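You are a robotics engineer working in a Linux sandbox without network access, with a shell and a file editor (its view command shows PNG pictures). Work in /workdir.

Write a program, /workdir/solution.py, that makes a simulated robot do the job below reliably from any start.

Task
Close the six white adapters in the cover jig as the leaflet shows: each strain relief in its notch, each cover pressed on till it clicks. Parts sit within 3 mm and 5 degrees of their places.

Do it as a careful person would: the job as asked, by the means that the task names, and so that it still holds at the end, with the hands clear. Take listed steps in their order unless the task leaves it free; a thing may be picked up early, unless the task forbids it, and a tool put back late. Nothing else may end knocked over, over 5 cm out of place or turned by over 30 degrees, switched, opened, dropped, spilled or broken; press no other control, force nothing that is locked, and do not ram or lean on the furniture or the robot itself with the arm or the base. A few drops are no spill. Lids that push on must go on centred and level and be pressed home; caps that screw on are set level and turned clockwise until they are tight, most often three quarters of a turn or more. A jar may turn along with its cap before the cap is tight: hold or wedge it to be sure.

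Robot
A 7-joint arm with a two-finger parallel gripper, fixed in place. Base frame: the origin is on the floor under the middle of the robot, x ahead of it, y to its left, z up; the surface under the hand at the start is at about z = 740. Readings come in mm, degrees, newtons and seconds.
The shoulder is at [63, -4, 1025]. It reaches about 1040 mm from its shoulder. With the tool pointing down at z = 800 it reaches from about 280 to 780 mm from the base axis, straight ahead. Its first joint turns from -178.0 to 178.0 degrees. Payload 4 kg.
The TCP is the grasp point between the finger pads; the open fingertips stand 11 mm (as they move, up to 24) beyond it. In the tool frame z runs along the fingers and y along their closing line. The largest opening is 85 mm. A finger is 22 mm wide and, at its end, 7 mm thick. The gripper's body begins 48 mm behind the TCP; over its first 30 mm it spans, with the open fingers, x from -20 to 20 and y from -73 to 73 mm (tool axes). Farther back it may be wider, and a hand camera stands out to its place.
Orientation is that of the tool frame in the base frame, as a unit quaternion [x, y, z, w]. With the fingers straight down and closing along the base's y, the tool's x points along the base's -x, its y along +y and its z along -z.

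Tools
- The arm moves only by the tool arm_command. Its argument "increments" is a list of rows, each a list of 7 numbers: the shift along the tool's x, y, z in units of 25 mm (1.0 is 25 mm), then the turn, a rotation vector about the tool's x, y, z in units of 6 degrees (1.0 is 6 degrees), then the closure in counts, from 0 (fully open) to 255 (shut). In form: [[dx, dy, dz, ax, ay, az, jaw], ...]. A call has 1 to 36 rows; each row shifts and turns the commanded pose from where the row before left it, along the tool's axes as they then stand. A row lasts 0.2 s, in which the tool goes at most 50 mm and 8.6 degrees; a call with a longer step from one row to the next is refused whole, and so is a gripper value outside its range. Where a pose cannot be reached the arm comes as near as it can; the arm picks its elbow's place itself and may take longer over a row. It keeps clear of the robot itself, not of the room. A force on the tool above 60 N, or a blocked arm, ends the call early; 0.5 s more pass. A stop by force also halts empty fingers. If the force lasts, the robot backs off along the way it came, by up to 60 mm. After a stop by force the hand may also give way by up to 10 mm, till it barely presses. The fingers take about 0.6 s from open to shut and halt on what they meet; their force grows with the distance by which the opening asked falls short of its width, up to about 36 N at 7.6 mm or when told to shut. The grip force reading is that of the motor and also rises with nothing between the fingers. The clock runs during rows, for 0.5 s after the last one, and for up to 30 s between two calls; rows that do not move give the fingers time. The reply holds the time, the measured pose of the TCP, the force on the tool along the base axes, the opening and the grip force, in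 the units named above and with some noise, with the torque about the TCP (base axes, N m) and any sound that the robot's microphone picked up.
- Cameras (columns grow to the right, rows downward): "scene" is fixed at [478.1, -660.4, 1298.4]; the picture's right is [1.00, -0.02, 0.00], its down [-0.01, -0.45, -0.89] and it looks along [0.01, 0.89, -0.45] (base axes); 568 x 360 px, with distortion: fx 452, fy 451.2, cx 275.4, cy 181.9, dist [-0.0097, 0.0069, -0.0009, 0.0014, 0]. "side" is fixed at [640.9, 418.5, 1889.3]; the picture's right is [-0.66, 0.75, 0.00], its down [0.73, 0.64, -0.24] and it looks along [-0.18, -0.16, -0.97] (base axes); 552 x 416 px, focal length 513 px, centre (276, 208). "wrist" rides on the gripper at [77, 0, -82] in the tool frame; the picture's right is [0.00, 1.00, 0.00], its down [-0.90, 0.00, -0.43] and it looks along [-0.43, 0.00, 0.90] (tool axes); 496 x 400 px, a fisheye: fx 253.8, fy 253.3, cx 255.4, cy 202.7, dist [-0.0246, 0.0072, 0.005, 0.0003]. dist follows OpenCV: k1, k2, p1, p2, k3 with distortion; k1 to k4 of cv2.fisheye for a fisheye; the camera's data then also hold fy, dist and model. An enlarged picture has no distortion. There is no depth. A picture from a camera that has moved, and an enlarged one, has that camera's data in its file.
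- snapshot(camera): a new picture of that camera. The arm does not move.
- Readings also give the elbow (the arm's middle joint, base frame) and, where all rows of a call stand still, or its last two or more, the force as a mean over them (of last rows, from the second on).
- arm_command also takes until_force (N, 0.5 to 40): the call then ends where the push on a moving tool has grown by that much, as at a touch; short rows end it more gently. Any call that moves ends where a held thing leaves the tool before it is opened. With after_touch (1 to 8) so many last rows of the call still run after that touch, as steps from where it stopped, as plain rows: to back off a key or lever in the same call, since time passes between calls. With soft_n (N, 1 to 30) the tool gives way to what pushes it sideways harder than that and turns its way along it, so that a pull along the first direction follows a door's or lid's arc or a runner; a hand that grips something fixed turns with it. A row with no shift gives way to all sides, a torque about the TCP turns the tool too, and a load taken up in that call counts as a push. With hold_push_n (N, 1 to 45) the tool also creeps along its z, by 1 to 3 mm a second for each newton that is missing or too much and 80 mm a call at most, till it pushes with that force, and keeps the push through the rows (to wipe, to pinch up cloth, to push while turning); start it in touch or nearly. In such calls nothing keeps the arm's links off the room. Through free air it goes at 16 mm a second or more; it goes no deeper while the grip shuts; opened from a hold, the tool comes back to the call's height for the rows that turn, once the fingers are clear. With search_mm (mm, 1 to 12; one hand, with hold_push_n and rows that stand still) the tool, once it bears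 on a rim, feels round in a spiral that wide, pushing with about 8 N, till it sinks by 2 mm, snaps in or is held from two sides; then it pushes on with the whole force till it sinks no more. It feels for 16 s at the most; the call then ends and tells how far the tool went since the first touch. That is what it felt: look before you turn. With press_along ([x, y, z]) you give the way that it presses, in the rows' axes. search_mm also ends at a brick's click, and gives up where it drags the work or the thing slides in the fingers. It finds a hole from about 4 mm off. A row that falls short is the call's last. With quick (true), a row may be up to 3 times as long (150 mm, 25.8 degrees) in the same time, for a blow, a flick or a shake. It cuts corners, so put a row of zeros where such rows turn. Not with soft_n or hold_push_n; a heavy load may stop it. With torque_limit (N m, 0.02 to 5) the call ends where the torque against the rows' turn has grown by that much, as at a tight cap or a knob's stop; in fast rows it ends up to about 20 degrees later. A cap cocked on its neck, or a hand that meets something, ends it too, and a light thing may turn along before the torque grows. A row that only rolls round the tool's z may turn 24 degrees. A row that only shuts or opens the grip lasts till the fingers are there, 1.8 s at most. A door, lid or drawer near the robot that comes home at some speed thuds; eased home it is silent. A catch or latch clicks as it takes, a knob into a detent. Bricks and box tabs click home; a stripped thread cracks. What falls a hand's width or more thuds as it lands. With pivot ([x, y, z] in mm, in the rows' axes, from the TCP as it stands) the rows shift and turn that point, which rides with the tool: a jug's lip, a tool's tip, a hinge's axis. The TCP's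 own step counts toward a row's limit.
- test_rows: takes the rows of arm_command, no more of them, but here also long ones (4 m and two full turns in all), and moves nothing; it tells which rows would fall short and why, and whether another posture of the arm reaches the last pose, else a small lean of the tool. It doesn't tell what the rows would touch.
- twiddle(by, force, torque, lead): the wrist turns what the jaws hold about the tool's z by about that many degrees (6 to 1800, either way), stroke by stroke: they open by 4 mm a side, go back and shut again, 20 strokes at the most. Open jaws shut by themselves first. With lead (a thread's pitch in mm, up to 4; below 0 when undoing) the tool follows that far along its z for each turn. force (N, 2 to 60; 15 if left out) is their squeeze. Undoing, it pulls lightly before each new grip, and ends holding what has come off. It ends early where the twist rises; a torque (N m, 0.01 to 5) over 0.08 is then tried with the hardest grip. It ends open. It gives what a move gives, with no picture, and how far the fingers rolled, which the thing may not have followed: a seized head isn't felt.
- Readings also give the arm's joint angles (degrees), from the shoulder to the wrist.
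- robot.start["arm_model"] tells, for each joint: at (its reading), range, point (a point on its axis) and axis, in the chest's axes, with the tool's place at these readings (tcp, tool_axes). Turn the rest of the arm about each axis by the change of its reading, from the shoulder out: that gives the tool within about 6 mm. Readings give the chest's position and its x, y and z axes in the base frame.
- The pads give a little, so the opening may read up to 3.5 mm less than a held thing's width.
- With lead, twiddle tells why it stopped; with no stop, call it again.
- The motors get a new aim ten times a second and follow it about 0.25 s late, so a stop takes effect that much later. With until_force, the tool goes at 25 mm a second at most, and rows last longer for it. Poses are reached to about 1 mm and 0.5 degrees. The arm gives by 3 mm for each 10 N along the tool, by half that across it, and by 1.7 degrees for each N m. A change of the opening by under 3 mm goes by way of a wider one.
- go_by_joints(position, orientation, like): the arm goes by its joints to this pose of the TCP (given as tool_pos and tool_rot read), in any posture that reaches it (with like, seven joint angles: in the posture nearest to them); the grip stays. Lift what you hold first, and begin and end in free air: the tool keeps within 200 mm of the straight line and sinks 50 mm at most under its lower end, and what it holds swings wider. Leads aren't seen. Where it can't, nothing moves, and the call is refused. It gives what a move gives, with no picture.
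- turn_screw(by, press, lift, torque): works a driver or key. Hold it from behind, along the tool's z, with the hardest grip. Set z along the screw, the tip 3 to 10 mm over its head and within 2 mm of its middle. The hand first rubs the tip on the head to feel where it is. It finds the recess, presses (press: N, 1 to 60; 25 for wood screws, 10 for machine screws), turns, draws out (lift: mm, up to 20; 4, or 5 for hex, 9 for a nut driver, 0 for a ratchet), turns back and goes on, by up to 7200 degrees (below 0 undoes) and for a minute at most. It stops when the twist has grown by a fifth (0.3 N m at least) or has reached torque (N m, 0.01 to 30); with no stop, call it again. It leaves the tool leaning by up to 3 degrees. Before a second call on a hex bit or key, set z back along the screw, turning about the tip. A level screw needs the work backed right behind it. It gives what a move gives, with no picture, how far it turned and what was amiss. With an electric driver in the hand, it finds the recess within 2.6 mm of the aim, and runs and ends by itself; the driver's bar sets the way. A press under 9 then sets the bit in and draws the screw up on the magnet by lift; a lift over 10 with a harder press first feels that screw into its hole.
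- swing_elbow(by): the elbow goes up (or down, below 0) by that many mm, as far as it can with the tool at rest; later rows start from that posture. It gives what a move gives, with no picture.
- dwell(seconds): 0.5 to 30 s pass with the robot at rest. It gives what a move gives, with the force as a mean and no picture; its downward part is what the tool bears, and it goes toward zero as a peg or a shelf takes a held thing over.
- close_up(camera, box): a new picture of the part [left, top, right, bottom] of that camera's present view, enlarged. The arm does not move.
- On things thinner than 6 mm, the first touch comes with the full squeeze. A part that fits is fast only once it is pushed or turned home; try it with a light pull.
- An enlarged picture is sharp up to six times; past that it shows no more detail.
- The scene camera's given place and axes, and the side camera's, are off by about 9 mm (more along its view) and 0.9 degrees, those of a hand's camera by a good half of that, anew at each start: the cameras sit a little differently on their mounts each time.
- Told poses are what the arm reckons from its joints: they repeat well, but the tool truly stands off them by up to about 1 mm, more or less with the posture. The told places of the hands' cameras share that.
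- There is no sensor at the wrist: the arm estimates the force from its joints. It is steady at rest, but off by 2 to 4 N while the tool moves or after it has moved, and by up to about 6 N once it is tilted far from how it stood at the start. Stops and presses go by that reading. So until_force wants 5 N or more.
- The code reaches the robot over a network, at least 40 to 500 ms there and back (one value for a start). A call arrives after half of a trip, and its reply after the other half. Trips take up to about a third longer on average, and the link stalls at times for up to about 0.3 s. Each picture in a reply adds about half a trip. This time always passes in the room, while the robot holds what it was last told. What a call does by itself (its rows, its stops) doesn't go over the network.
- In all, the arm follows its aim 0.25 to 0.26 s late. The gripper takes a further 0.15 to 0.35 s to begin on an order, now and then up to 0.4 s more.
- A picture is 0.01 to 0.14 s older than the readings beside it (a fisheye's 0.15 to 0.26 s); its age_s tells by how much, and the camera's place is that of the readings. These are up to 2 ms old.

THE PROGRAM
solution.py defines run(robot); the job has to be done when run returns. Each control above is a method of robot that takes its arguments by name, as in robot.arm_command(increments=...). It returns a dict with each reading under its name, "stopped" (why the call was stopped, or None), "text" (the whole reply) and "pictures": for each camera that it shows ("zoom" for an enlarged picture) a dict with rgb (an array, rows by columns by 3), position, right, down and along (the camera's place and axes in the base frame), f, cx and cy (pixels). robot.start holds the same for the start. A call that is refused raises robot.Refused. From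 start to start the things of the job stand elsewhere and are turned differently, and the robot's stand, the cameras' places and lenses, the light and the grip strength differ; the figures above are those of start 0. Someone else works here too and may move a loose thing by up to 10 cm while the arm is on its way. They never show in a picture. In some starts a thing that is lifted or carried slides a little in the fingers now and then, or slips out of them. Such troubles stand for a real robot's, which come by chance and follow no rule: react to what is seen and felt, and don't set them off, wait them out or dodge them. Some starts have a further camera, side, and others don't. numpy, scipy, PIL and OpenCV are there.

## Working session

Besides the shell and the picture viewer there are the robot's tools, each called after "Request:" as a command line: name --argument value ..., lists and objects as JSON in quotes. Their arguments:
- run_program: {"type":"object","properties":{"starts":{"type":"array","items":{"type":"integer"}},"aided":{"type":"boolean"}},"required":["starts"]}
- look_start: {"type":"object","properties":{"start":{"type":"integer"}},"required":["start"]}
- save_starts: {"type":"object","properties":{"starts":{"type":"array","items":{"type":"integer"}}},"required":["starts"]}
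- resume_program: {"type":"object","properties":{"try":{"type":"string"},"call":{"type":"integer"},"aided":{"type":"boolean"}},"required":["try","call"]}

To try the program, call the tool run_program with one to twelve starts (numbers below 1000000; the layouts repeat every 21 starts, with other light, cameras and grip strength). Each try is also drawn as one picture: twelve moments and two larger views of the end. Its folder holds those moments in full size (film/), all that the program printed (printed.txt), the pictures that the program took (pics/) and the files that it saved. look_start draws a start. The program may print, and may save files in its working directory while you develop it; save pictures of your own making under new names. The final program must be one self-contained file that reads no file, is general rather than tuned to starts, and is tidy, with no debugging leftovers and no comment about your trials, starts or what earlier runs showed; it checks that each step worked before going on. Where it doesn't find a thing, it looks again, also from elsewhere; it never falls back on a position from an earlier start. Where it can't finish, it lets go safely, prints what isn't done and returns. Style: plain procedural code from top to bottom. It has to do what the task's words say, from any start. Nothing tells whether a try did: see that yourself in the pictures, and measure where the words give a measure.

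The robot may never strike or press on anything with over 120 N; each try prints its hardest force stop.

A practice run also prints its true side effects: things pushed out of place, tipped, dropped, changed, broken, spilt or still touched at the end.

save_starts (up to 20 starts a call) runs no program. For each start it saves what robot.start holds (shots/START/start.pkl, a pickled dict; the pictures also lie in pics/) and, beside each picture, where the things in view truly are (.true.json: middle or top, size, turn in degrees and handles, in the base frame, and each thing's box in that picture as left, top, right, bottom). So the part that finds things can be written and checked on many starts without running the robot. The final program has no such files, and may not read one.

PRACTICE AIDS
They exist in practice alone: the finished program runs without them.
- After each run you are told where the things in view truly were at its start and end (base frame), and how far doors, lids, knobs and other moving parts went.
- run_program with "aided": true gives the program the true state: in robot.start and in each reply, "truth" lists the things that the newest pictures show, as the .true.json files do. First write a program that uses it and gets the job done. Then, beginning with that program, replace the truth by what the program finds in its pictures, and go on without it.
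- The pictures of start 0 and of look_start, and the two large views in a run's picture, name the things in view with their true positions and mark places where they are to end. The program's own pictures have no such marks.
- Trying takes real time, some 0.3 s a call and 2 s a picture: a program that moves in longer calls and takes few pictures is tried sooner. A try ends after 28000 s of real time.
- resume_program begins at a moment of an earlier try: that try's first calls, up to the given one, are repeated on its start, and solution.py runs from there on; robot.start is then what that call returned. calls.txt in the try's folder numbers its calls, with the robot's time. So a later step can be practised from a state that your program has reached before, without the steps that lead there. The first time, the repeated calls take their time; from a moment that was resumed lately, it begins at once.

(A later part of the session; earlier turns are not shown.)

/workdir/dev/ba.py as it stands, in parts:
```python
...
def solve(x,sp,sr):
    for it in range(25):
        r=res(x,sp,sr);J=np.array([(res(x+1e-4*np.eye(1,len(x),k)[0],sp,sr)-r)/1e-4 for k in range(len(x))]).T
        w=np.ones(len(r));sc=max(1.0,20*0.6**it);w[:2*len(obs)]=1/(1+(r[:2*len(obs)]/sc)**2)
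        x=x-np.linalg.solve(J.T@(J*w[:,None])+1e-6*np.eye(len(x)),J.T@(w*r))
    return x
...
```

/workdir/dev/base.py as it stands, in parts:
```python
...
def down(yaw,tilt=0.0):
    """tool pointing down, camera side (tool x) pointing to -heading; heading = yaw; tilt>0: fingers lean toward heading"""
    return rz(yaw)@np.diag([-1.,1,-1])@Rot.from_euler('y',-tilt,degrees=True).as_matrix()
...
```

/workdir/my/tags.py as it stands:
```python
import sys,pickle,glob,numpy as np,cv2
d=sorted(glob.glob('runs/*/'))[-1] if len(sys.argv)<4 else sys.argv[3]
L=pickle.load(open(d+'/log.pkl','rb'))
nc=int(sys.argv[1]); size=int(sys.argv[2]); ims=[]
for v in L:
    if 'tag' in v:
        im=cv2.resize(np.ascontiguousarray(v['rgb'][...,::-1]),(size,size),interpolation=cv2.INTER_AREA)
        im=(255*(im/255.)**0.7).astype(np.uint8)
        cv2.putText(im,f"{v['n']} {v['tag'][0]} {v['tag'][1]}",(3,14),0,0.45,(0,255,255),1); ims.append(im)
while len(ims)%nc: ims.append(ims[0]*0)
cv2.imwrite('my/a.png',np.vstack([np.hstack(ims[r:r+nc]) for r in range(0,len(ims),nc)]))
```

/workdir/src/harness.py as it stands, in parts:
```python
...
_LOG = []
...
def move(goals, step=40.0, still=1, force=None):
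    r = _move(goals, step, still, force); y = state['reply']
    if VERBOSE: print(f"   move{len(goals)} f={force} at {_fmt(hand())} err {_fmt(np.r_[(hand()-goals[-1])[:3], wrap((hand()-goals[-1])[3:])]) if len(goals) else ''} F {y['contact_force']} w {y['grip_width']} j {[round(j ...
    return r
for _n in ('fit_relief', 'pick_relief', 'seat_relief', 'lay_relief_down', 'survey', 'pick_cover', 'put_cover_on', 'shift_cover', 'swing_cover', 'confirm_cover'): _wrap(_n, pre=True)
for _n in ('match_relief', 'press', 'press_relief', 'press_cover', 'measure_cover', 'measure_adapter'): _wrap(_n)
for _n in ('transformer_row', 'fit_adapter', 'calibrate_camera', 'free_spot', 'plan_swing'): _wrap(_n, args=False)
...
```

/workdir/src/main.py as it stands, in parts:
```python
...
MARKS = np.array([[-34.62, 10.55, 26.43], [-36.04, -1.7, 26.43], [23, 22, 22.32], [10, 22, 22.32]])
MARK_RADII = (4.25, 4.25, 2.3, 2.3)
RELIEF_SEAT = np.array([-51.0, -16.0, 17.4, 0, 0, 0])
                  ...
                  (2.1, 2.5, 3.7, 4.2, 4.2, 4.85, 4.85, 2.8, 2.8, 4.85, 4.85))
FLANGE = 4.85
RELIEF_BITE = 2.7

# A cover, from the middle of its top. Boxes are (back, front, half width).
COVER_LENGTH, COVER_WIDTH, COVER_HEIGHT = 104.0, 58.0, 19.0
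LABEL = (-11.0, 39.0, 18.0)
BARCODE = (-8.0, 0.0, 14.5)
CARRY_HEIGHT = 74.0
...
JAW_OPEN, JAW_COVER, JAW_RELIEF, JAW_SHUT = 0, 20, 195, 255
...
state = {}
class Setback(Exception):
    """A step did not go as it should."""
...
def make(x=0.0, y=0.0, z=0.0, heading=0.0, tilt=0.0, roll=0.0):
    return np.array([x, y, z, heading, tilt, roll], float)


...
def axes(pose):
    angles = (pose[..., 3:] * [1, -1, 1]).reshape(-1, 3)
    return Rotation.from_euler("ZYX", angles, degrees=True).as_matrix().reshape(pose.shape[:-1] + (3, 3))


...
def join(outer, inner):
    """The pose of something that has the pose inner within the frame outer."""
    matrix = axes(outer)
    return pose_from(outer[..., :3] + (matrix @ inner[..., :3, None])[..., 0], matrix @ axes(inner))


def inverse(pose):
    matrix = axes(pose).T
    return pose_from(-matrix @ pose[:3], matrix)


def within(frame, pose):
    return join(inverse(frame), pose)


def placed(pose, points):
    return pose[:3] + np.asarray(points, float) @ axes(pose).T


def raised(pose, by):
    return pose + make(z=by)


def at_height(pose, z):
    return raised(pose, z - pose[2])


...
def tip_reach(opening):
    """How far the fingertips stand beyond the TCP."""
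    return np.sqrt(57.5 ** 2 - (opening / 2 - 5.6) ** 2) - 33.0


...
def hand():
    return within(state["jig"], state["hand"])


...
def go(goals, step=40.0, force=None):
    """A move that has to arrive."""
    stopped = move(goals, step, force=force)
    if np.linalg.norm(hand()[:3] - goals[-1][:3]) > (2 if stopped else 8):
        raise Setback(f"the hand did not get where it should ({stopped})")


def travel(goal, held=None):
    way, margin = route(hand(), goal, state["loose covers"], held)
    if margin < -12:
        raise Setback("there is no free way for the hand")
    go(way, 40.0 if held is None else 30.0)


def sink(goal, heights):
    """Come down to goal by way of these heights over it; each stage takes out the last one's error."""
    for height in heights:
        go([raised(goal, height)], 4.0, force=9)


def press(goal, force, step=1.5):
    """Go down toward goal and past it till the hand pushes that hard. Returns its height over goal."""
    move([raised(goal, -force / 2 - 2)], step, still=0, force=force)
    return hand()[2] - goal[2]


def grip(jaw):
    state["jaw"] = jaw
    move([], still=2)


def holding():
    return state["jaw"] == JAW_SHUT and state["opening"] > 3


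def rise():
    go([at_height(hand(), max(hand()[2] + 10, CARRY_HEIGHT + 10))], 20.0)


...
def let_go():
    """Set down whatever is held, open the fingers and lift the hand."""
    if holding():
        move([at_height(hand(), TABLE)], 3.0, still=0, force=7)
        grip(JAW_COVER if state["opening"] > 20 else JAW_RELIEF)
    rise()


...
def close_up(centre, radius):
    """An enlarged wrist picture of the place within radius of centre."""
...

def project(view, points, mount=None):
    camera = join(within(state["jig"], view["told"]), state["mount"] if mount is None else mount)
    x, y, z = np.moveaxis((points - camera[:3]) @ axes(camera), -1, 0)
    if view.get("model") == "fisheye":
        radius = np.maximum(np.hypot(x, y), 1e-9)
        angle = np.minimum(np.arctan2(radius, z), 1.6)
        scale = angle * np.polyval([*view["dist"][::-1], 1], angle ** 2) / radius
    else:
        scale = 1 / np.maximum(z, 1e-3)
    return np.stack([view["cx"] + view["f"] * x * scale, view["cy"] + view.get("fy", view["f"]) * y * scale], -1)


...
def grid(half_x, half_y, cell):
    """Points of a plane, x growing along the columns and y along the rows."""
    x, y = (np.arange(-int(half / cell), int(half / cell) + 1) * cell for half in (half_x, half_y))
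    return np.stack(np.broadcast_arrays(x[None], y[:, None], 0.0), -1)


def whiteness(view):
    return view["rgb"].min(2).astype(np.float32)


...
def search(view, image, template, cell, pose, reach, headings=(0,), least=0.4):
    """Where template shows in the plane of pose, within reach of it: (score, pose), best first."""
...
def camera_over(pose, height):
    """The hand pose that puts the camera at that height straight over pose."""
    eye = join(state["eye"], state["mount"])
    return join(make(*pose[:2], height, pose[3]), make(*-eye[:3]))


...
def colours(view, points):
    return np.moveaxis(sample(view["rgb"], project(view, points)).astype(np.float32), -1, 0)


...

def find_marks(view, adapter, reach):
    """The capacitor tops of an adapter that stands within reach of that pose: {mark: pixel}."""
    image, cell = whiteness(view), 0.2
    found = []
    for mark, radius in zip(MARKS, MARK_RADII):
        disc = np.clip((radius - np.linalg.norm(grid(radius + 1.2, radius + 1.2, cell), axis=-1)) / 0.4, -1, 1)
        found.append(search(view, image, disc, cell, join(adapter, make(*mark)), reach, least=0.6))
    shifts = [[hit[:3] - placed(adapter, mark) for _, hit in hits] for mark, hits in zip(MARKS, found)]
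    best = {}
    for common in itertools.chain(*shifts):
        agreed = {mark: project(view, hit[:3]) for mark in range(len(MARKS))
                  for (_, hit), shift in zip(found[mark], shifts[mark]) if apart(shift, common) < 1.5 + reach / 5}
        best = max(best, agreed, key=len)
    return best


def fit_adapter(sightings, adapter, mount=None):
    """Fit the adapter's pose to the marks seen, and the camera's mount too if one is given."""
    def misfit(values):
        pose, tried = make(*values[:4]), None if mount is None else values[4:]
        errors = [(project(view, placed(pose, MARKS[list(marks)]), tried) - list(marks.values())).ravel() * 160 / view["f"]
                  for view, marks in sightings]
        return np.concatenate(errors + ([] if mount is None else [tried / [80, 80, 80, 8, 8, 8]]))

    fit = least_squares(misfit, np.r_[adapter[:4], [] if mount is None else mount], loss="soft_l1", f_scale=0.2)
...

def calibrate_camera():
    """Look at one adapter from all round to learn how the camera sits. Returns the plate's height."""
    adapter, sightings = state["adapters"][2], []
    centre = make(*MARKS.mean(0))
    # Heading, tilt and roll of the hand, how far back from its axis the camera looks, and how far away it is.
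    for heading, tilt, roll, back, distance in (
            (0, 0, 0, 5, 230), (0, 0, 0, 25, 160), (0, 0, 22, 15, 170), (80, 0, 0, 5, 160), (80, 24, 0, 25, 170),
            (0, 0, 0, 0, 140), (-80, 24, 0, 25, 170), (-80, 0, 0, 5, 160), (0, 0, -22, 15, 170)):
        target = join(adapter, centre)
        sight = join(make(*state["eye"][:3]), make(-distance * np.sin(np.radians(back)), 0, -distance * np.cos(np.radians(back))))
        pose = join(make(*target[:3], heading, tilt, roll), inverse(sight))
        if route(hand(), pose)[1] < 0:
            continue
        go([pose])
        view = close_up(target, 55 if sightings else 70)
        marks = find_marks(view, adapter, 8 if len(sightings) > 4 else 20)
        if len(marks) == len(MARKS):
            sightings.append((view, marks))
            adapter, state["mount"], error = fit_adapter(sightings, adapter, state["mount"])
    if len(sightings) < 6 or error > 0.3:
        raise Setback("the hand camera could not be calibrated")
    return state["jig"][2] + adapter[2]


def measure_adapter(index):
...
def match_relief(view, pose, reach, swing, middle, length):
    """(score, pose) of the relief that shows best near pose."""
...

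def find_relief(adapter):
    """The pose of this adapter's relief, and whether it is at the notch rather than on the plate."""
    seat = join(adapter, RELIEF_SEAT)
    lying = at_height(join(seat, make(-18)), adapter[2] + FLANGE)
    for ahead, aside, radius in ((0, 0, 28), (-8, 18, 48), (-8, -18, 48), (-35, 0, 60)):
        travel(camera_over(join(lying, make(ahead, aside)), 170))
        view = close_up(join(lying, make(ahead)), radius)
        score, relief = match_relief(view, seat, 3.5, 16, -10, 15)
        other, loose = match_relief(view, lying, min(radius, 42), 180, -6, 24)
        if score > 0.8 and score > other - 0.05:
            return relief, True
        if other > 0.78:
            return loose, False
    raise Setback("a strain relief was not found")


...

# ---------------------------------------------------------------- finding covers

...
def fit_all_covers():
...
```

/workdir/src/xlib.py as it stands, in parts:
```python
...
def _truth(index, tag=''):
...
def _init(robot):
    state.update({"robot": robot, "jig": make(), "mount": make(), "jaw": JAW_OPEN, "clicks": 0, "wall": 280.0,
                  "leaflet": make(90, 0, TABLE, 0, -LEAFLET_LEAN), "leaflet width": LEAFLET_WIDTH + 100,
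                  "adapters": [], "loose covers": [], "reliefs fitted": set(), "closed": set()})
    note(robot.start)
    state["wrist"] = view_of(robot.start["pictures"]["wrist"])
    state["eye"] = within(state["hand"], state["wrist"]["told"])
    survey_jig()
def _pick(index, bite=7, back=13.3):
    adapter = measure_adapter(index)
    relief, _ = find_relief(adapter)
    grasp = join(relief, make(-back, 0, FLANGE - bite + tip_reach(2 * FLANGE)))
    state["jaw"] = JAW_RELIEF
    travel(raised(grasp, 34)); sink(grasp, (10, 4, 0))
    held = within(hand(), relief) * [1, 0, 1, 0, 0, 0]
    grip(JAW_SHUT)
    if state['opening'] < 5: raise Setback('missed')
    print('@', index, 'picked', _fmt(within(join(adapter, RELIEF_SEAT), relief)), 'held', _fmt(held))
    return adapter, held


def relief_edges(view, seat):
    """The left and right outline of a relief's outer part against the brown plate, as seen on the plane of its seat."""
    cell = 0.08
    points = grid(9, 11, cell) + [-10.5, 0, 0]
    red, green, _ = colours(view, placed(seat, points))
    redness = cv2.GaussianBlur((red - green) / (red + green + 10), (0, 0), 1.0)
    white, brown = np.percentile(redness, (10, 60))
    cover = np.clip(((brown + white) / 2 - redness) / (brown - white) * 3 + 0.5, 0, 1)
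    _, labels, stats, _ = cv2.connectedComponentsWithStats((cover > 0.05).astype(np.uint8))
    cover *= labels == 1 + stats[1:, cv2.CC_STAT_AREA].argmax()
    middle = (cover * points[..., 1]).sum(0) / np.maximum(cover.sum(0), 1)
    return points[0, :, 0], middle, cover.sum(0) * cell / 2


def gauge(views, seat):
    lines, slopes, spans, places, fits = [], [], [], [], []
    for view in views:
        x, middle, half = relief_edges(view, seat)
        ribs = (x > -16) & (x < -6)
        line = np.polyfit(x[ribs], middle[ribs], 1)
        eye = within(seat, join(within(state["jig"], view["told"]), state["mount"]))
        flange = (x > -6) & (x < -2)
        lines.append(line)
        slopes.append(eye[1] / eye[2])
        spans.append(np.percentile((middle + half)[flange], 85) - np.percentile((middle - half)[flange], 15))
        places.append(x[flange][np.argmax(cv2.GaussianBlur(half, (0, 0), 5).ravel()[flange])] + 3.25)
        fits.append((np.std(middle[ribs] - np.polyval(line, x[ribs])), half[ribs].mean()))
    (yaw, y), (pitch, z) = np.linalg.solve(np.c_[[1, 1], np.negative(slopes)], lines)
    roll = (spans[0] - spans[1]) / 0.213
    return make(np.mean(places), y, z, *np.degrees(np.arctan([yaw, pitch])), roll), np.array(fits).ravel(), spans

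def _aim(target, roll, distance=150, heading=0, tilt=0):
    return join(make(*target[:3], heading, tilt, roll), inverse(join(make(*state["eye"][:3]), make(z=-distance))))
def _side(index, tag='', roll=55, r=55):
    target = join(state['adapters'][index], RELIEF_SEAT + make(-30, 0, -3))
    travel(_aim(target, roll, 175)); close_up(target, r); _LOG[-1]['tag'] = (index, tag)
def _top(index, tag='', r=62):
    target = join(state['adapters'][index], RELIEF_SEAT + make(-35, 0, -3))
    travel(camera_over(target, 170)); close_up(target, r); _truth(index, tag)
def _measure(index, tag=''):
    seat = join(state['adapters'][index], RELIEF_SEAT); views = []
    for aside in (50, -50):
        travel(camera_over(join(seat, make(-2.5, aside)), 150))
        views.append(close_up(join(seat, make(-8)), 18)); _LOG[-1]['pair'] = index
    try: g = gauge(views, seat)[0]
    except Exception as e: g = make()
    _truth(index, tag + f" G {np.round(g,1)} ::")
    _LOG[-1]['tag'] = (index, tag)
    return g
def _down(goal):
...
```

View /workdir/my/a.png

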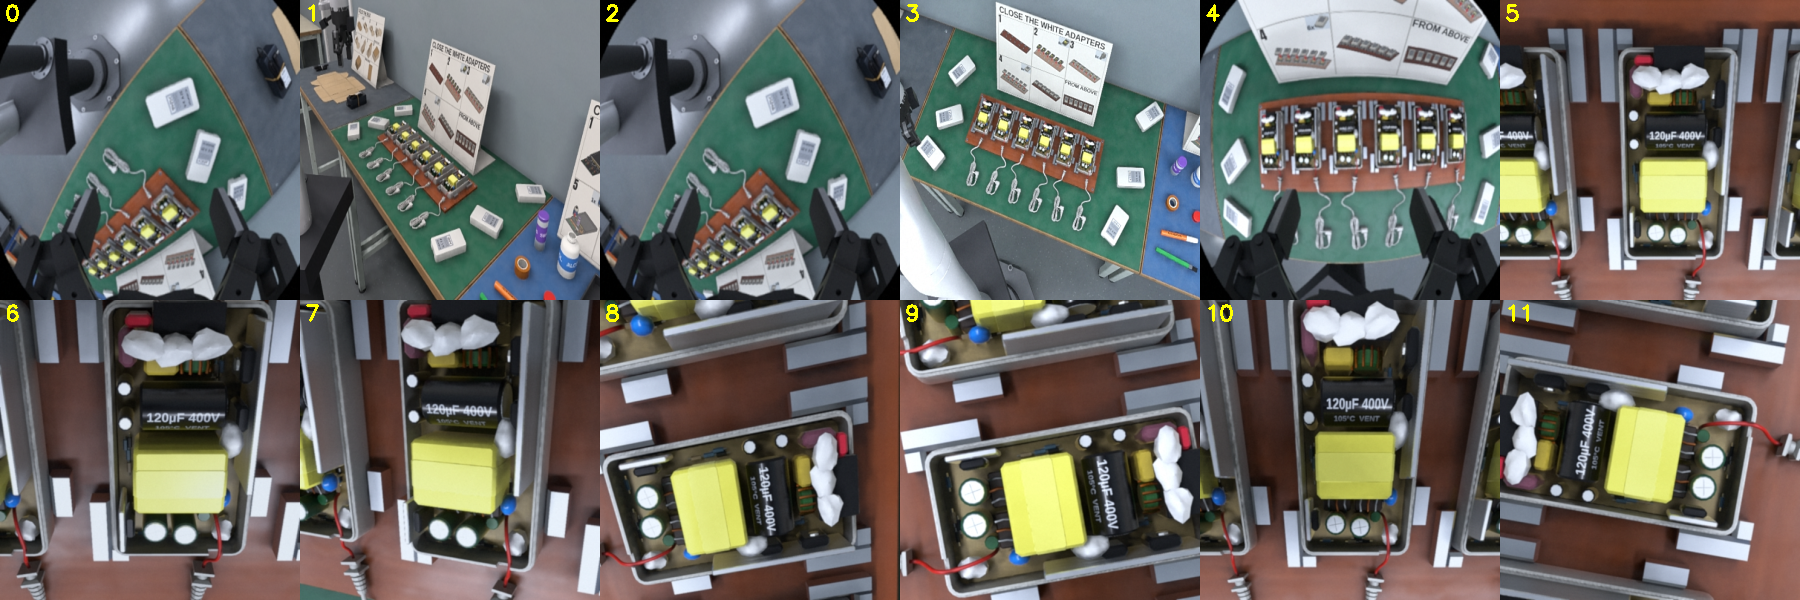

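```bash
cd /workdir; cat > my/t8.py <<'EOF'
import pickle,sys,numpy as np,cv2
exec(open('src/main.py').read())
np.set_printoptions(precision=2,suppress=True,linewidth=200)
L=pickle.load(open('runs/022_start3/log.pkl','rb'))
state['jig']=L[5]['jig']; state['mount']=make()
adapter=make(-1.43,42.59,7.11,-0.1)
for v in L[5:14]:
    image, cell = whiteness(v), 0.2
    print(v['n'])
    for mark, radius in zip(MARKS, MARK_RADII):
        disc = np.clip((radius - np.linalg.norm(grid(radius + 1.2, radius + 1.2, cell), axis=-1)) / 0.4, -1, 1)
        print('   ',[(round(s,2),(h[:2]-placed(adapter,mark)[:2]).round(1).tolist()) for s,h in search(v, image, disc, cell, join(adapter, make(*mark)), 20, least=0.6)])
EOF
python3 my/t8.py
```

```text
5
    [(0.98, [-1.4, -12.2]), (0.97, [0.0, 0.0])]
    [(0.98, [0.0, 0.0]), (0.97, [1.5, 12.3]), (0.67, [-3.3, -15.9])]
    [(0.99, [-13.0, 0.0]), (0.99, [0.0, 0.0]), (0.63, [-9.1, -10.2])]
    [(0.99, [0.0, 0.0]), (0.99, [13.0, 0.0]), (0.63, [3.9, -10.3])]
6
    [(0.97, [-1.8, -13.0]), (0.97, [-0.4, -0.7]), (0.63, [-12.1, 13.5])]
    [(0.97, [1.1, 11.6]), (0.97, [-0.3, -0.7]), (0.64, [1.3, -15.8])]
    [(0.99, [-0.2, -0.6]), (0.98, [-13.2, -0.6]), (0.62, [-2.5, -9.3]), (0.61, [-10.7, -11.0])]
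    [(0.99, [12.8, -0.7]), (0.98, [-0.2, -0.6]), (0.62, [10.5, -9.4]), (0.61, [2.3, -11.0])]
7
    [(0.98, [-0.0, -3.5]), (0.98, [-1.4, -15.8]), (0.73, [-13.2, 12.4]), (0.62, [-15.3, 3.6]), (0.62, [6.8, 13.5])]
    [(0.98, [1.4, 8.7]), (0.98, [0.0, -3.6]), (0.69, [4.4, -15.8])]
    [(0.99, [-13.1, -3.4]), (0.98, [-0.1, -3.4]), (0.65, [-9.8, -11.2])]
    [(0.99, [-0.1, -3.4]), (0.98, [12.9, -3.4]), (0.65, [3.2, -11.3])]
8
    [(0.98, [-4.8, -9.2]), (0.98, [-3.4, 3.1])]
    [(0.98, [-3.4, 3.0]), (0.98, [-1.9, 15.3]), (0.67, [-6.6, -11.4])]
    [(0.98, [-3.2, 3.1]), (0.97, [-16.3, 3.1]), (0.6, [-12.1, -7.6])]
    [(0.98, [9.8, 3.1]), (0.97, [-3.3, 3.1]), (0.6, [0.9, -7.6])]
9
    [(0.98, [-5.2, -12.6]), (0.97, [-3.8, -0.2])]
    [(0.98, [-3.8, -0.3]), (0.97, [-2.4, 12.0]), (0.66, [-7.8, -15.9])]
    [(0.99, [-3.4, -0.0]), (0.97, [-16.5, -0.0])]
    [(0.99, [9.6, -0.1]), (0.97, [-3.5, -0.1])]
10
    [(0.96, [-1.5, -12.7]), (0.95, [-0.1, -0.5])]
    [(0.96, [-0.1, -0.5]), (0.95, [1.4, 11.8]), (0.7, [-4.0, -15.9])]
    [(0.99, [0.0, -0.5]), (0.98, [-13.0, -0.4]), (0.6, [7.6, -9.8])]
    [(0.99, [13.0, -0.5]), (0.98, [0.0, -0.4])]
11
    [(0.97, [-5.3, -13.4]), (0.97, [-3.8, -1.0])]
    [(0.97, [-3.8, -1.1]), (0.97, [-2.4, 11.2]), (0.67, [-7.6, -17.1])]
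    [(0.99, [-3.5, -0.8]), (0.98, [-16.6, -0.8])]
    [(0.99, [9.5, -0.9]), (0.98, [-3.6, -0.9])]
12
    [(0.97, [-4.1, -16.5]), (0.96, [-2.7, -4.3]), (0.61, [0.0, 17.5])]
    [(0.97, [-2.7, -4.3]), (0.97, [-1.2, 7.9])]
    [(0.99, [-15.6, -4.2]), (0.99, [-2.5, -4.2])]
    [(0.99, [-2.6, -4.2]), (0.99, [10.5, -4.2])]
13
    [(0.97, [-0.0, 2.5]), (0.97, [-1.5, -9.7])]
    [(0.97, [1.4, 14.7]), (0.97, [-0.0, 2.6]), (0.64, [-1.3, -8.9])]
    [(0.98, [-0.2, 2.3]), (0.98, [-13.1, 2.4]), (0.63, [-9.7, -9.6])]
    [(0.98, [12.8, 2.3]), (0.98, [-0.1, 2.3]), (0.63, [3.3, -9.6])]
```

```bash
cd /workdir; cp src/main.py src/main_v1.py; python3 - <<'EOF'
s=open('src/main.py').read()
def swap(a,b,new):
    global s
    i=s.index(a); j=s.index(b,i)
    s=s[:i]+new+s[j:]
swap('def find_marks','def calibrate_camera','''def find_marks(view, adapter, reach):
    """The pixels of the capacitor tops of an adapter that stands within reach of that pose, or None."""
    image, cell = whiteness(view), 0.2
    found = []
    for mark, radius in zip(MARKS, MARK_RADII):
        disc = np.clip((radius - np.linalg.norm(grid(radius + 1.2, radius + 1.2, cell), axis=-1)) / 0.4, -1, 1)
        found.append([hit[:3] for _, hit in search(view, image, disc, cell, join(adapter, make(*mark)), reach, least=0.8)])
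    choices = np.array(list(itertools.product(*found))).reshape(-1, len(MARKS), 3)
    spreads = np.ptp(choices - placed(adapter, MARKS), axis=1).max(1)
    return project(view, choices[spreads.argmin()]) if (spreads < 4).any() else None


def fit_adapter(sightings, adapter, mount=None):
    """Fit the adapter's pose to the marks seen, and the camera's mount too if one is given."""
    def misfit(values):
        points, tried = placed(make(*values[:4]), MARKS), None if mount is None else values[4:]
        errors = [(project(view, points, tried) - marks).ravel() * 160 / view["f"] for view, marks in sightings]
        return np.concatenate(errors + ([] if mount is None else [tried / [80, 80, 80, 8, 8, 8]]))

    fit = least_squares(misfit, np.r_[adapter[:4], [] if mount is None else mount], loss="soft_l1", f_scale=0.2)
    return make(*fit.x[:4]), fit.x[4:], np.sqrt(np.mean(fit.fun ** 2))


''')
s=s.replace('''        marks = find_marks(view, adapter, 8 if len(sightings) > 4 else 20)
        if len(marks) == len(MARKS):
''','''        marks = find_marks(view, adapter, 20)
        if marks is not None:
''').replace('''        if len(marks) == len(MARKS):
''','''        if marks is not None:
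''').replace('''    adapter, sightings = state["adapters"][2], []
''','''    adapter, sightings, state["mount"] = state["adapters"][2], [], make()
''')
s=s.replace('''FLANGE = 4.85
RELIEF_BITE = 2.7
''','''FLANGE = 4.85

# Its way into the notch, from its seat. The lead keeps any bend it is given and the inner wire
# must arch upward, so it goes low to the wall and then just over it with the tail held down.
RELIEF_WAY = np.array([[-20, 0, -4, 0, 0, 0], [-7.5, 0, -2, 0, 0, 0], [-7, 0, 8.2, 0, 6, 0],
                       [0, 0, 8.2, 0, 6, 0], [0, 0, 3.5, 0, 3, 0]], float)
''')
swap('def find_relief','# ---------------------------------------------------------------- finding covers','''def relief_edges(view, seat):
    """Places along a seated relief's outer part, and its middle and half width there against the brown plate."""
    cell = 0.08
    points = grid(9, 11, cell) + [-10.5, 0, 0]
    red, green, _ = colours(view, placed(seat, points))
    redness = cv2.GaussianBlur((red - green) / (red + green + 10), (0, 0), 1.0)
    white, brown = np.percentile(redness, (10, 60))
    share = np.clip(((brown + white) / 2 - redness) / max(brown - white, 0.01) * 3 + 0.5, 0, 1)
    _, labels, stats, _ = cv2.connectedComponentsWithStats((share > 0.05).astype(np.uint8))
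    stats[0, cv2.CC_STAT_AREA] = 0
    share *= labels == stats[:, cv2.CC_STAT_AREA].argmax()
    return points[0, :, 0], (share * points[..., 1]).sum(0) / np.maximum(share.sum(0), 1), share.sum(0) * cell / 2


def gauge_relief(adapter):
    """How a relief at the notch stands off its seat, from a look from either side; None if it isn't there."""
    seat = join(adapter, RELIEF_SEAT)
    lines, slopes, spans, places = [], [], [], []
    for aside in (50, -50):
        travel(camera_over(join(seat, make(-3, aside)), 150))
        view = close_up(join(seat, make(-8)), 18)
        x, middle, half = relief_edges(view, seat)
        ribs, flange = (x > -16) & (x < -6), (x > -6) & (x < -2)
        if abs(half[ribs].mean() - 3.3) > 0.6:
            return None
        eye = within(seat, camera(view))
        slopes.append(eye[1] / eye[2])
        lines.append(np.polyfit(x[ribs], middle[ribs], 1))
        spans.append(np.percentile((middle + half)[flange], 85) - np.percentile((middle - half)[flange], 15))
        places.append(x[flange][cv2.GaussianBlur(half, (0, 0), 5).ravel()[flange].argmax()] + 3.25)
    (heading, y), (tilt, z) = np.linalg.solve(np.c_[[1, 1], np.negative(slopes)], lines)
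    roll = (spans[0] - spans[1]) / (2 * FLANGE * (2 - slopes[0] + slopes[1]))
    return make(np.mean(places), y, z, *np.degrees([heading, tilt, roll]))


def find_relief(adapter):
    """The pose of this adapter's relief, and whether it is at the notch rather than on the plate."""
    seat = join(adapter, RELIEF_SEAT)
    lying = at_height(join(seat, make(-18)), adapter[2] + FLANGE)
    for ahead, aside, radius in ((0, 0, 28), (-8, 18, 48), (-8, -18, 48), (-35, 0, 60)):
        travel(camera_over(join(lying, make(ahead, aside)), 170))
        view = close_up(join(lying, make(ahead)), radius)
        score, relief = match_relief(view, seat, 3.5, 16, -10, 15)
        other, loose = match_relief(view, lying, min(radius, 42), 180, -6, 24)
        if score > 0.8 and score > other - 0.05:
            return relief, True
        if other > 0.78:
            return loose, False
    raise Setback("a strain relief was not found")


def pick_relief(relief):
    """Take a relief by the sides of its outer flange. Returns its pose in the hand."""
    grasp = join(relief, make(-13.3, 0, tip_reach(2 * FLANGE) - 2.2))
    state["jaw"] = JAW_RELIEF
    travel(raised(grasp, 34))
    sink(grasp, (10, 4, 0))
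    held = within(hand(), relief) * [1, 0, 1, 0, 0, 0]
    grip(JAW_SHUT)
    if not 7.5 < state["opening"] < 11.5:
        grip(JAW_RELIEF)
        raise Setback("the fingers missed a strain relief")
    return held


def seat_relief(held, adapter):
    """Bring the held relief into its notch; if it catches, lay it down on the plate again."""
    seat = join(adapter, RELIEF_SEAT)
    goal, way = join(seat, inverse(held)), join(join(seat, RELIEF_WAY), inverse(held))
    go([raised(hand(), 3), way[0]], 4.0)
    go(way[1:3], 2.0)
    if not holding():
        raise Setback("a strain relief slipped out of the fingers")
    go(way[3:4], 2.0)
    if move([way[4], raised(goal, 2)], 1.0, force=9) or press(goal, 7, 0.7) > 1.5:
        lay_relief_down(held, adapter)
        raise Setback("a strain relief caught on its way into the notch")
    grip(JAW_RELIEF)
    rise()


def lay_relief_down(held, adapter):
    way = [join(join(adapter, RELIEF_SEAT + make(x, 0, z)), inverse(held)) for x, z in ((-21, 10), (-21, -8))]
    go([at_height(hand(), way[0][2]), *way], 3.0)
    let_go()


def fit_relief(index):
    """One round of work on this adapter's relief. True once it is seen to sit rightly."""
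    adapter = measure_adapter(index)
    relief, at_notch = find_relief(adapter)
    if not at_notch:
        seat_relief(pick_relief(relief), adapter)
    error = gauge_relief(adapter)
    return error is not None


''')
s=s.replace('''def project(view, points, mount=None):
    camera = join(within(state["jig"], view["told"]), state["mount"] if mount is None else mount)
    x, y, z = np.moveaxis((points - camera[:3]) @ axes(camera), -1, 0)
''','''def camera(view, mount=None):
    return join(within(state["jig"], view["told"]), state["mount"] if mount is None else mount)


def project(view, points, mount=None):
    eye = camera(view, mount)
    x, y, z = np.moveaxis((points - eye[:3]) @ axes(eye), -1, 0)
''')
open('src/main.py','w').write(s)
h=open('src/harness.py').read()
h=h.replace("'press_relief', ","'gauge_relief', ")
open('src/harness.py','w').write(h)
x=open('src/xlib.py').read()
x=x[:x.index('def _pick')]+x[x.index('def _aim'):x.index('def _measure')]+'''
def _measure(index, tag=''):
    g = gauge_relief(state['adapters'][index])
    _truth(index, tag + f" G {None if g is None else np.round(g,1)} ::")
    _LOG[-1]['tag'] = (index, tag)
    return g
def _wire(index, tag=''):
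    target = join(state['adapters'][index], make(-38, -13, 22))
    travel(camera_over(target, 150)); close_up(target, 24); _LOG[-1]['tag'] = (index, tag)
'''
open('src/xlib.py','w').write(x)
EOF
cat > src/x6.py <<'EOF'
def _way(y0, z0, y1, z1, p):
    return np.array([[-20, y0, z0, 0, 0, 0], [-7.5, y1, z1, 0, 0, 0], [-7, 0, 8.2, 0, p, 0], [0, 0, 8.2, 0, p, 0], [0, 0, 3.5, 0, p / 2, 0]], float)
def _run(robot):
    global RELIEF_WAY
    _init(robot)
    for index in range(6):
        try:
            v = [(0, -8, 0, -7, 6), (0, -8, 0, -7, 3), (-6, -8, -4, -7, 6), (-6, -8, -4, -7, 3), (-4, -3, -2, -2, 6), (-4, -3, -2, -2, 0)][index]
            RELIEF_WAY = _way(*v)
            adapter = measure_adapter(index)
            relief, _ = find_relief(adapter)
            seat_relief(pick_relief(relief), adapter)
            _wire(index, str(v)); _measure(index, 'first')
            state['reliefs fitted'].add(index)
        except Setback as e:
            print('@ Setback', e); let_go()
    fit_all_covers()
    for index in range(6): _measure(index, 'cover' if index in state['closed'] else 'open')
EOF
cat src/main.py src/harness.py src/xlib.py src/x6.py > solution.py; python3 -m py_compile solution.py
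```

```text
(no output)
```

Request:
run_program --starts '[3]' --aided true

```text
start 3: the program ran to its end; ended at 887 s after 616 calls; force stops 0; side effects: none; picture: runs/026_start3/film.png
truly, at the start (base frame, mm): open white adapter middle [295.0, 500.0, 764.0], turned -45.0 degrees; open white adapter middle [356.0, 439.0, 764.0], turned -45.0 degrees; open white adapter middle [416.0, 378.0, 764.0], turned -45.0 degrees; open white adapter middle [477.0, 317.0, 764.0], turned -45.0 degrees; open white adapter middle [538.0, 257.0, 764.0], turned -45.0 degrees; open white adapter middle [599.0, 196.0, 764.0], turned -45.0 degrees; white strain relief middle [247.0, 437.0, 753.0], turned -57.0 degrees; white strain relief middle [312.0, 372.0, 753.0], turned -35.0 degrees; white strain relief middle [369.0, 314.0, 753.0], turned -53.0 degrees; white strain relief middle [434.0, 249.0, 753.0], turned -31.0 degrees; white strain relief middle [491.0, 193.0, 753.0], turned -55.0 degrees; white strain relief middle [555.0, 129.0, 753.0], turned -36.0 degrees; white adapter cover middle [60.0, 494.0, 749.0], turned 22.0 degrees; white adapter cover middle [167.0, 572.0, 749.0], turned 77.0 degrees; white adapter cover middle [273.0, 704.0, 749.0], turned 104.0 degrees; white adapter cover middle [894.0, 197.0, 749.0], turned -87.0 degrees
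truly, at the end (base frame, mm): open white adapter middle [295.0, 500.0, 764.0], turned -45.0 degrees; open white adapter middle [357.0, 439.0, 764.0], turned -45.0 degrees; open white adapter middle [417.0, 378.0, 764.0], turned -44.0 degrees; open white adapter middle [478.0, 318.0, 764.0], turned -45.0 degrees; open white adapter middle [538.0, 257.0, 764.0], turned -45.0 degrees; open white adapter middle [600.0, 196.0, 764.0], turned -45.0 degrees; white strain relief middle [265.0, 448.0, 765.0], turned -45.0 degrees; white strain relief middle [327.0, 387.0, 766.0], turned -43.0 degrees; white strain relief middle [388.0, 325.0, 765.0], turned -44.0 degrees; white strain relief middle [448.0, 265.0, 765.0], turned -46.0 degrees; white strain relief middle [509.0, 204.0, 765.0], turned -44.0 degrees; white strain relief middle [570.0, 144.0, 765.0], turned -47.0 degrees; white adapter cover middle [295.0, 500.0, 777.0], turned -46.0 degrees; white adapter cover middle [357.0, 440.0, 777.0], turned -46.0 degrees; white adapter cover middle [273.0, 704.0, 749.0], turned 104.0 degrees; white adapter cover middle [894.0, 197.0, 749.0], turned -87.0 degrees
```

```bash
cd /workdir; python3 my/tags.py 6 260; grep -E '^@|Setb|heard|^press|^==' runs/026_start3/printed.txt | cut -c1-130 | grep -vE 'pick_relief|seat_relief'
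```

```text
press ([-69.38 198.53 40.2 -0.07 -0 0], 7, 0.7) -> 0.0792
@ 0 first G [-0.2 -0.5  1.7  0.7  3.6 -2.8] :: view 18 [-58.8 -16.2  17.1] yaw 1 tilt 5 z [759.0, 771.0]
press ([-68.48 112.43 39.71 -0.04 -0 0], 7, 0.7) -> 0.376
@ 1 first G [ 1.2 -0.6  1.6 -0.5  1.6  0.2] :: view 23 [-59.  -16.4  17. ] yaw -1 tilt 1 z [760.0, 770.0]
press ([-67.82 26.26 39.48 -0.05 -0 0], 7, 0.7) -> 0.198
@ 2 first G [ 0.2 -1.3  1.8  0.7  3.5  0. ] :: view 28 [-58.3 -17.2  16.8] yaw 1 tilt 4 z [760.0, 771.0]
press ([-68.54 -59.6 40.78 -0.06 -0 0], 7, 0.7) -> 0.298
@ 3 first G [ 0.5 -0.9  1.2 -0.9  2.7  0.2] :: view 33 [-58.4 -16.2  16.9] yaw -1 tilt 3 z [760.0, 771.0]
press ([-68.16 -145.64 39.56 -0.05 -0 0], 7, 0.7) -> 0.0251
@ 4 first G [ 0.1 -0.3  1.5  0.8  3.8 -2. ] :: view 38 [-58.3 -16.4  16.9] yaw 1 tilt 5 z [759.0, 771.0]
press ([-68.15 -231.71 39.3 -0.06 -0 0], 7, 0.7) -> 0.0862
@ 5 first G [ 0.4 -0.9  2.  -0.2  1.2 -0.3] :: view 43 [-58.2 -16.6  17. ] yaw 0 tilt 1 z [760.0, 770.0]
== survey (1) t=246.1 call 154
== pick_cover ([-175.41 376 11.93 66.62 -0 -0], [0 0 5.02 0 -0 0]) t=255.7 call 162
== put_cover_on ([0.11 -0 -5.71 -0.53 0.06 0], 0) t=268.0 call 168
   !! 173 ['heard: snap']
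press ([-5.25 215.03 44.05 0.33 0.02 -0.5], 8) -> 0.832
   !! 174 ['heard: pop']
press ([-5.25 215.03 44.05 0.33 0.02 -0.5], 22, 1) -> 1.33
== confirm_cover (0, 0) t=285.2 call 176
== survey (1) t=286.9 call 178
== pick_cover ([-43.38 356 11.57 122.5 0 0], [0 0 5.02 0 -0 0]) t=293.8 call 185
== put_cover_on ([-0.24 -0 -5.1 -0.45 0.21 0], 1) t=307.4 call 191
press ([-4.46 128.69 43.42 0.3 -0.17 -0.16], 8) -> 2.76
press ([-4.46 128.69 43.42 0.3 -0.17 -0.16], 22, 1) -> 1.66
== confirm_cover (1, 1) t=326.1 call 199
   !! 203 ['heard: snap']
press ([-3.92 128.39 62.07 -0.04 -0 0], 30) -> -1.39
   !! 204 ['heard: pop']
Setback: the hand did not get where it should (None)
== survey (1) t=338.9 call 205
== pick_cover ([-5.32 127.19 39.35 0.22 -1.21 -5.07], [0 0 5.02 0 -0 0]) t=346.4 call 212
== put_cover_on ([0.05 0 -5.29 -0.33 -0.12 0], 1) t=358.1 call 218
press ([-4.4 128.52 42.88 -0.17 0.03 0.36], 8) -> 10.8
== confirm_cover (1, 2) t=368.8 call 225
Setback: the cover of adapter 2 does not sit rightly
== survey (1) t=372.0 call 228
== pick_cover ([-5.39 126.41 40.14 1.37 -1.85 -4.24], [0 0 5.02 0 -0 0]) t=379.4 call 235
== put_cover_on ([0.19 0 -4.65 0.07 0.1 -0], 1) t=391.3 call 241
press ([-3.8 129.03 42.86 0.57 -0.49 0.01], 8) -> 12.6
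== confirm_cover (1, 2) t=401.2 call 248
Setback: the cover of adapter 2 does not sit rightly
== survey (1) t=404.5 call 251
== survey (-1) t=410.7 call 257
== pick_cover ([-167.55 -364.76 12.32 159.44 0 0], [0 0 5.02 0 -0 0]) t=420.3 call 265
== put_cover_on ([0.13 -0 -5.11 0.19 -0.36 -0], 5) t=436.9 call 271
   !! 276 ['heard: snap']
press ([-5.82 -215.47 43.63 -0.28 0.31 -0.1], 8) -> 0.55
press ([-5.82 -215.47 43.63 -0.28 0.31 -0.1], 22, 1) -> 0.35
   !! 278 ['heard: pop']
== confirm_cover (5, 2) t=458.1 call 279
Setback: the cover of adapter 6 does not sit rightly
== survey (-1) t=461.2 call 282
== pick_cover ([10.31 -227.44 56.81 -4.08 0.18 -4.89], [0 0 5.02 0 -0 0]) t=467.3 call 290
Setback: a cover is no longer where it was
== survey (-1) t=473.9 call 293
== pick_cover ([-12.36 -390.63 11.82 -74.19 0 -0], [0 0 5.02 0 -0 0]) t=480.6 call 301
== put_cover_on ([-0.54 -0 -5.39 0.09 -0.11 -0], 5) t=494.0 call 307
Setback: the hand did not get where it should (stopped in row 3: the force on the tool changed by as much as was asked; the comman
== survey (-1) t=505.3 call 314
== survey (0) t=511.7 call 322
== pick_cover ([-4.13 125.95 44.81 -1.24 -3.05 3.84], [0 0 5.02 0 -0 0]) t=522.3 call 330
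== put_cover_on ([0.59 0 -5.92 -0.14 -0.21 -0], 1) t=534.8 call 336
press ([-4.5 128.84 44.12 0.01 0.15 -0.1], 8) -> 12.8
== confirm_cover (1, 3) t=545.2 call 343
Setback: the cover of adapter 2 does not sit rightly
== survey (0) t=548.4 call 346
== pick_cover ([-0.54 131.84 49.39 -0.09 -2.94 -4.83], [0 0 5.02 0 -0 0]) t=556.5 call 354
== put_cover_on ([-0.27 -0 -4.98 0.09 0.01 -0], 1) t=569.4 call 360
press ([-3.86 129.1 43 -0.1 0.23 -0.08], 8) -> 12.9
== confirm_cover (1, 3) t=579.9 call 367
Setback: the cover of adapter 2 does not sit rightly
== survey (0) t=583.1 call 370
== pick_cover ([-4.76 125.86 44.72 -2.47 -3.51 3.63], [0 0 5.02 0 -0 0]) t=591.2 call 380
== put_cover_on ([0.3 0 -5.33 -0.09 0.24 -0], 1) t=606.2 call 386
press ([-4.51 128.97 43.65 0.08 -0.21 0.28], 8) -> 12.8
== confirm_cover (1, 3) t=616.2 call 393
Setback: the cover of adapter 2 does not sit rightly
== survey (0) t=619.5 call 396
== survey (1) t=625.9 call 405
== pick_cover ([-5.39 123.85 45.97 -1.94 -3.55 3.7], [0 0 5.02 0 -0 0]) t=636.5 call 411
== put_cover_on ([0.3 -0 -5.34 -0.06 0.15 -0], 1) t=648.3 call 417
press ([-4.05 128.72 43.64 -0.02 -0.2 0.65], 8) -> 17.7
== confirm_cover (1, 3) t=658.1 call 424
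Setback: the cover of adapter 2 does not sit rightly
== survey (1) t=661.4 call 427
== shift_cover ([124.86 373.46 11.41 149.38 -0 0], [1.33 -0 6.36 180 8 0], [100 360 11 140 0 0]) t=669.1 call 435
== pick_cover ([124.86 373.46 11.41 149.38 -0 0], [1.33 -0 6.36 180 8 0]) t=669.1 call 435
Setback: there is no free way for the hand
== survey (1) t=672.6 call 436
== shift_cover ([124.74 373.41 11.06 149.35 -0 0], [1.33 -0 6.36 180 8 0], [100 360 11 140 0 0]) t=678.0 call 443
== pick_cover ([124.74 373.41 11.06 149.35 -0 0], [1.33 -0 6.36 180 8 0]) t=678.0 call 443
Setback: there is no free way for the hand
== survey (1) t=681.4 call 444
== survey (-1) t=687.2 call 451
== shift_cover ([206.44 -424.4 11.12 -42.43 0 -0], [-4.47 0 7.9 0 28 0], [80 -340 11 320 0 0]) t=698.0 call 459
== pick_cover ([206.44 -424.4 11.12 -42.43 0 -0], [-4.47 0 7.9 0 28 0]) t=698.0 call 459
Setback: there is no free way for the hand
== survey (-1) t=701.9 call 460
== shift_cover ([206.4 -424.33 11.13 -42.56 -0 -0], [-4.47 0 7.9 0 28 0], [80 -340 11 320 0 0]) t=707.5 call 468
== pick_cover ([206.4 -424.33 11.13 -42.56 -0 -0], [-4.47 0 7.9 0 28 0]) t=707.5 call 468
Setback: there is no free way for the hand
== survey (-1) t=711.5 call 469
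== shift_cover ([206.39 -424.67 11.19 -42.48 0 -0], [-4.47 0 7.9 0 28 0], [80 -340 11 320 0 0]) t=717.4 call 477
== pick_cover ([206.39 -424.67 11.19 -42.48 0 -0], [-4.47 0 7.9 0 28 0]) t=717.4 call 477
Setback: there is no free way for the hand
== survey (-1) t=721.3 call 478
== survey (0) t=726.9 call 486
== pick_cover ([-3.59 125.62 46.97 -0.27 4.92 8.7], [0 0 5.02 0 -0 0]) t=737.0 call 496
== put_cover_on ([-0.37 0 -4.56 0.17 0.01 -0], 1) t=751.3 call 502
   !! 507 ['heard: snap']
press ([-3.24 128.56 43.27 0 -0.04 0.58], 8) -> 1.01
   !! 508 ['heard: pop']
press ([-3.24 128.56 43.27 0 -0.04 0.58], 22, 1) -> 1.51
== confirm_cover (1, 3) t=766.6 call 510
== survey (0) t=768.3 call 512
== survey (1) t=776.2 call 519
== shift_cover ([124.92 373.51 11.38 149.39 -0 0], [1.33 -0 6.36 180 8 0], [100 360 11 140 0 0]) t=784.7 call 525
== pick_cover ([124.92 373.51 11.38 149.39 -0 0], [1.33 -0 6.36 180 8 0]) t=784.7 call 525
Setback: there is no free way for the hand
== survey (1) t=787.2 call 526
== shift_cover ([125.22 373.65 11.2 149.38 -0 0], [1.33 -0 6.36 180 8 0], [100 360 11 140 0 0]) t=793.0 call 533
== pick_cover ([125.22 373.65 11.2 149.38 -0 0], [1.33 -0 6.36 180 8 0]) t=793.0 call 533
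Setback: there is no free way for the hand
== survey (1) t=795.6 call 534
== shift_cover ([124.92 373.4 11.4 149.38 -0 0], [1.33 -0 6.36 180 8 0], [100 360 11 140 0 0]) t=800.9 call 540
== pick_cover ([124.92 373.4 11.4 149.38 -0 0], [1.33 -0 6.36 180 8 0]) t=800.9 call 540
Setback: there is no free way for the hand
== survey (1) t=803.4 call 541
== survey (-1) t=809.7 call 548
== shift_cover ([206.01 -424.54 11.25 -42.57 0 -0], [-4.47 0 7.9 0 28 0], [80 -340 11 320 0 0]) t=819.4 call 556
== pick_cover ([206.01 -424.54 11.25 -42.57 0 -0], [-4.47 0 7.9 0 28 0]) t=819.4 call 556
Setback: there is no free way for the hand
== survey (-1) t=823.3 call 557
== shift_cover ([205.86 -424.29 11.33 -42.45 0 -0], [-4.47 0 7.9 0 28 0], [80 -340 11 320 0 0]) t=829.0 call 565
== pick_cover ([205.86 -424.29 11.33 -42.45 0 -0], [-4.47 0 7.9 0 28 0]) t=829.0 call 565
Setback: there is no free way for the hand
== survey (-1) t=833.1 call 566
== shift_cover ([206.36 -424.69 11.04 -42.43 0 -0], [-4.47 0 7.9 0 28 0], [80 -340 11 320 0 0]) t=839.0 call 574
== pick_cover ([206.36 -424.69 11.04 -42.43 0 -0], [-4.47 0 7.9 0 28 0]) t=839.0 call 574
Setback: there is no free way for the hand
== survey (-1) t=842.9 call 575
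== survey (0) t=848.2 call 584
@ 0 cover G [  0.1  -0.2   1.5   0.6   2.2 -12.6] :: view 260 [-58.1 -15.5  17.1] yaw 0 tilt 11 z [759.0, 771.0]
@ 1 cover G [ 1.2 -0.6  1.7  2.4 -0.6 -5.6] :: view 262 [-57.6 -16.4  18. ] yaw 2 tilt 12 z [760.0, 771.0]
@ 2 open G [ 0.3 -1.   1.8  0.9  3.6 -0.2] :: view 264 [-58.3 -17.2  16.8] yaw 1 tilt 4 z [760.0, 771.0]
@ 3 open G [ 0.4 -0.8  1.7 -0.7  2.7  1.4] :: view 266 [-58.4 -16.2  16.9] yaw -1 tilt 3 z [760.0, 771.0]
@ 4 open G [ 0.2 -0.3  1.3  1.   4.  -2.2] :: view 268 [-58.3 -16.4  16.9] yaw 1 tilt 5 z [759.0, 771.0]
@ 5 open G [ 1.2 -0.7  1.8 -1.6  0.6 45.9] :: view 270 [-57.5 -15.9  17. ] yaw -2 tilt 6 z [760.0, 771.0]
```

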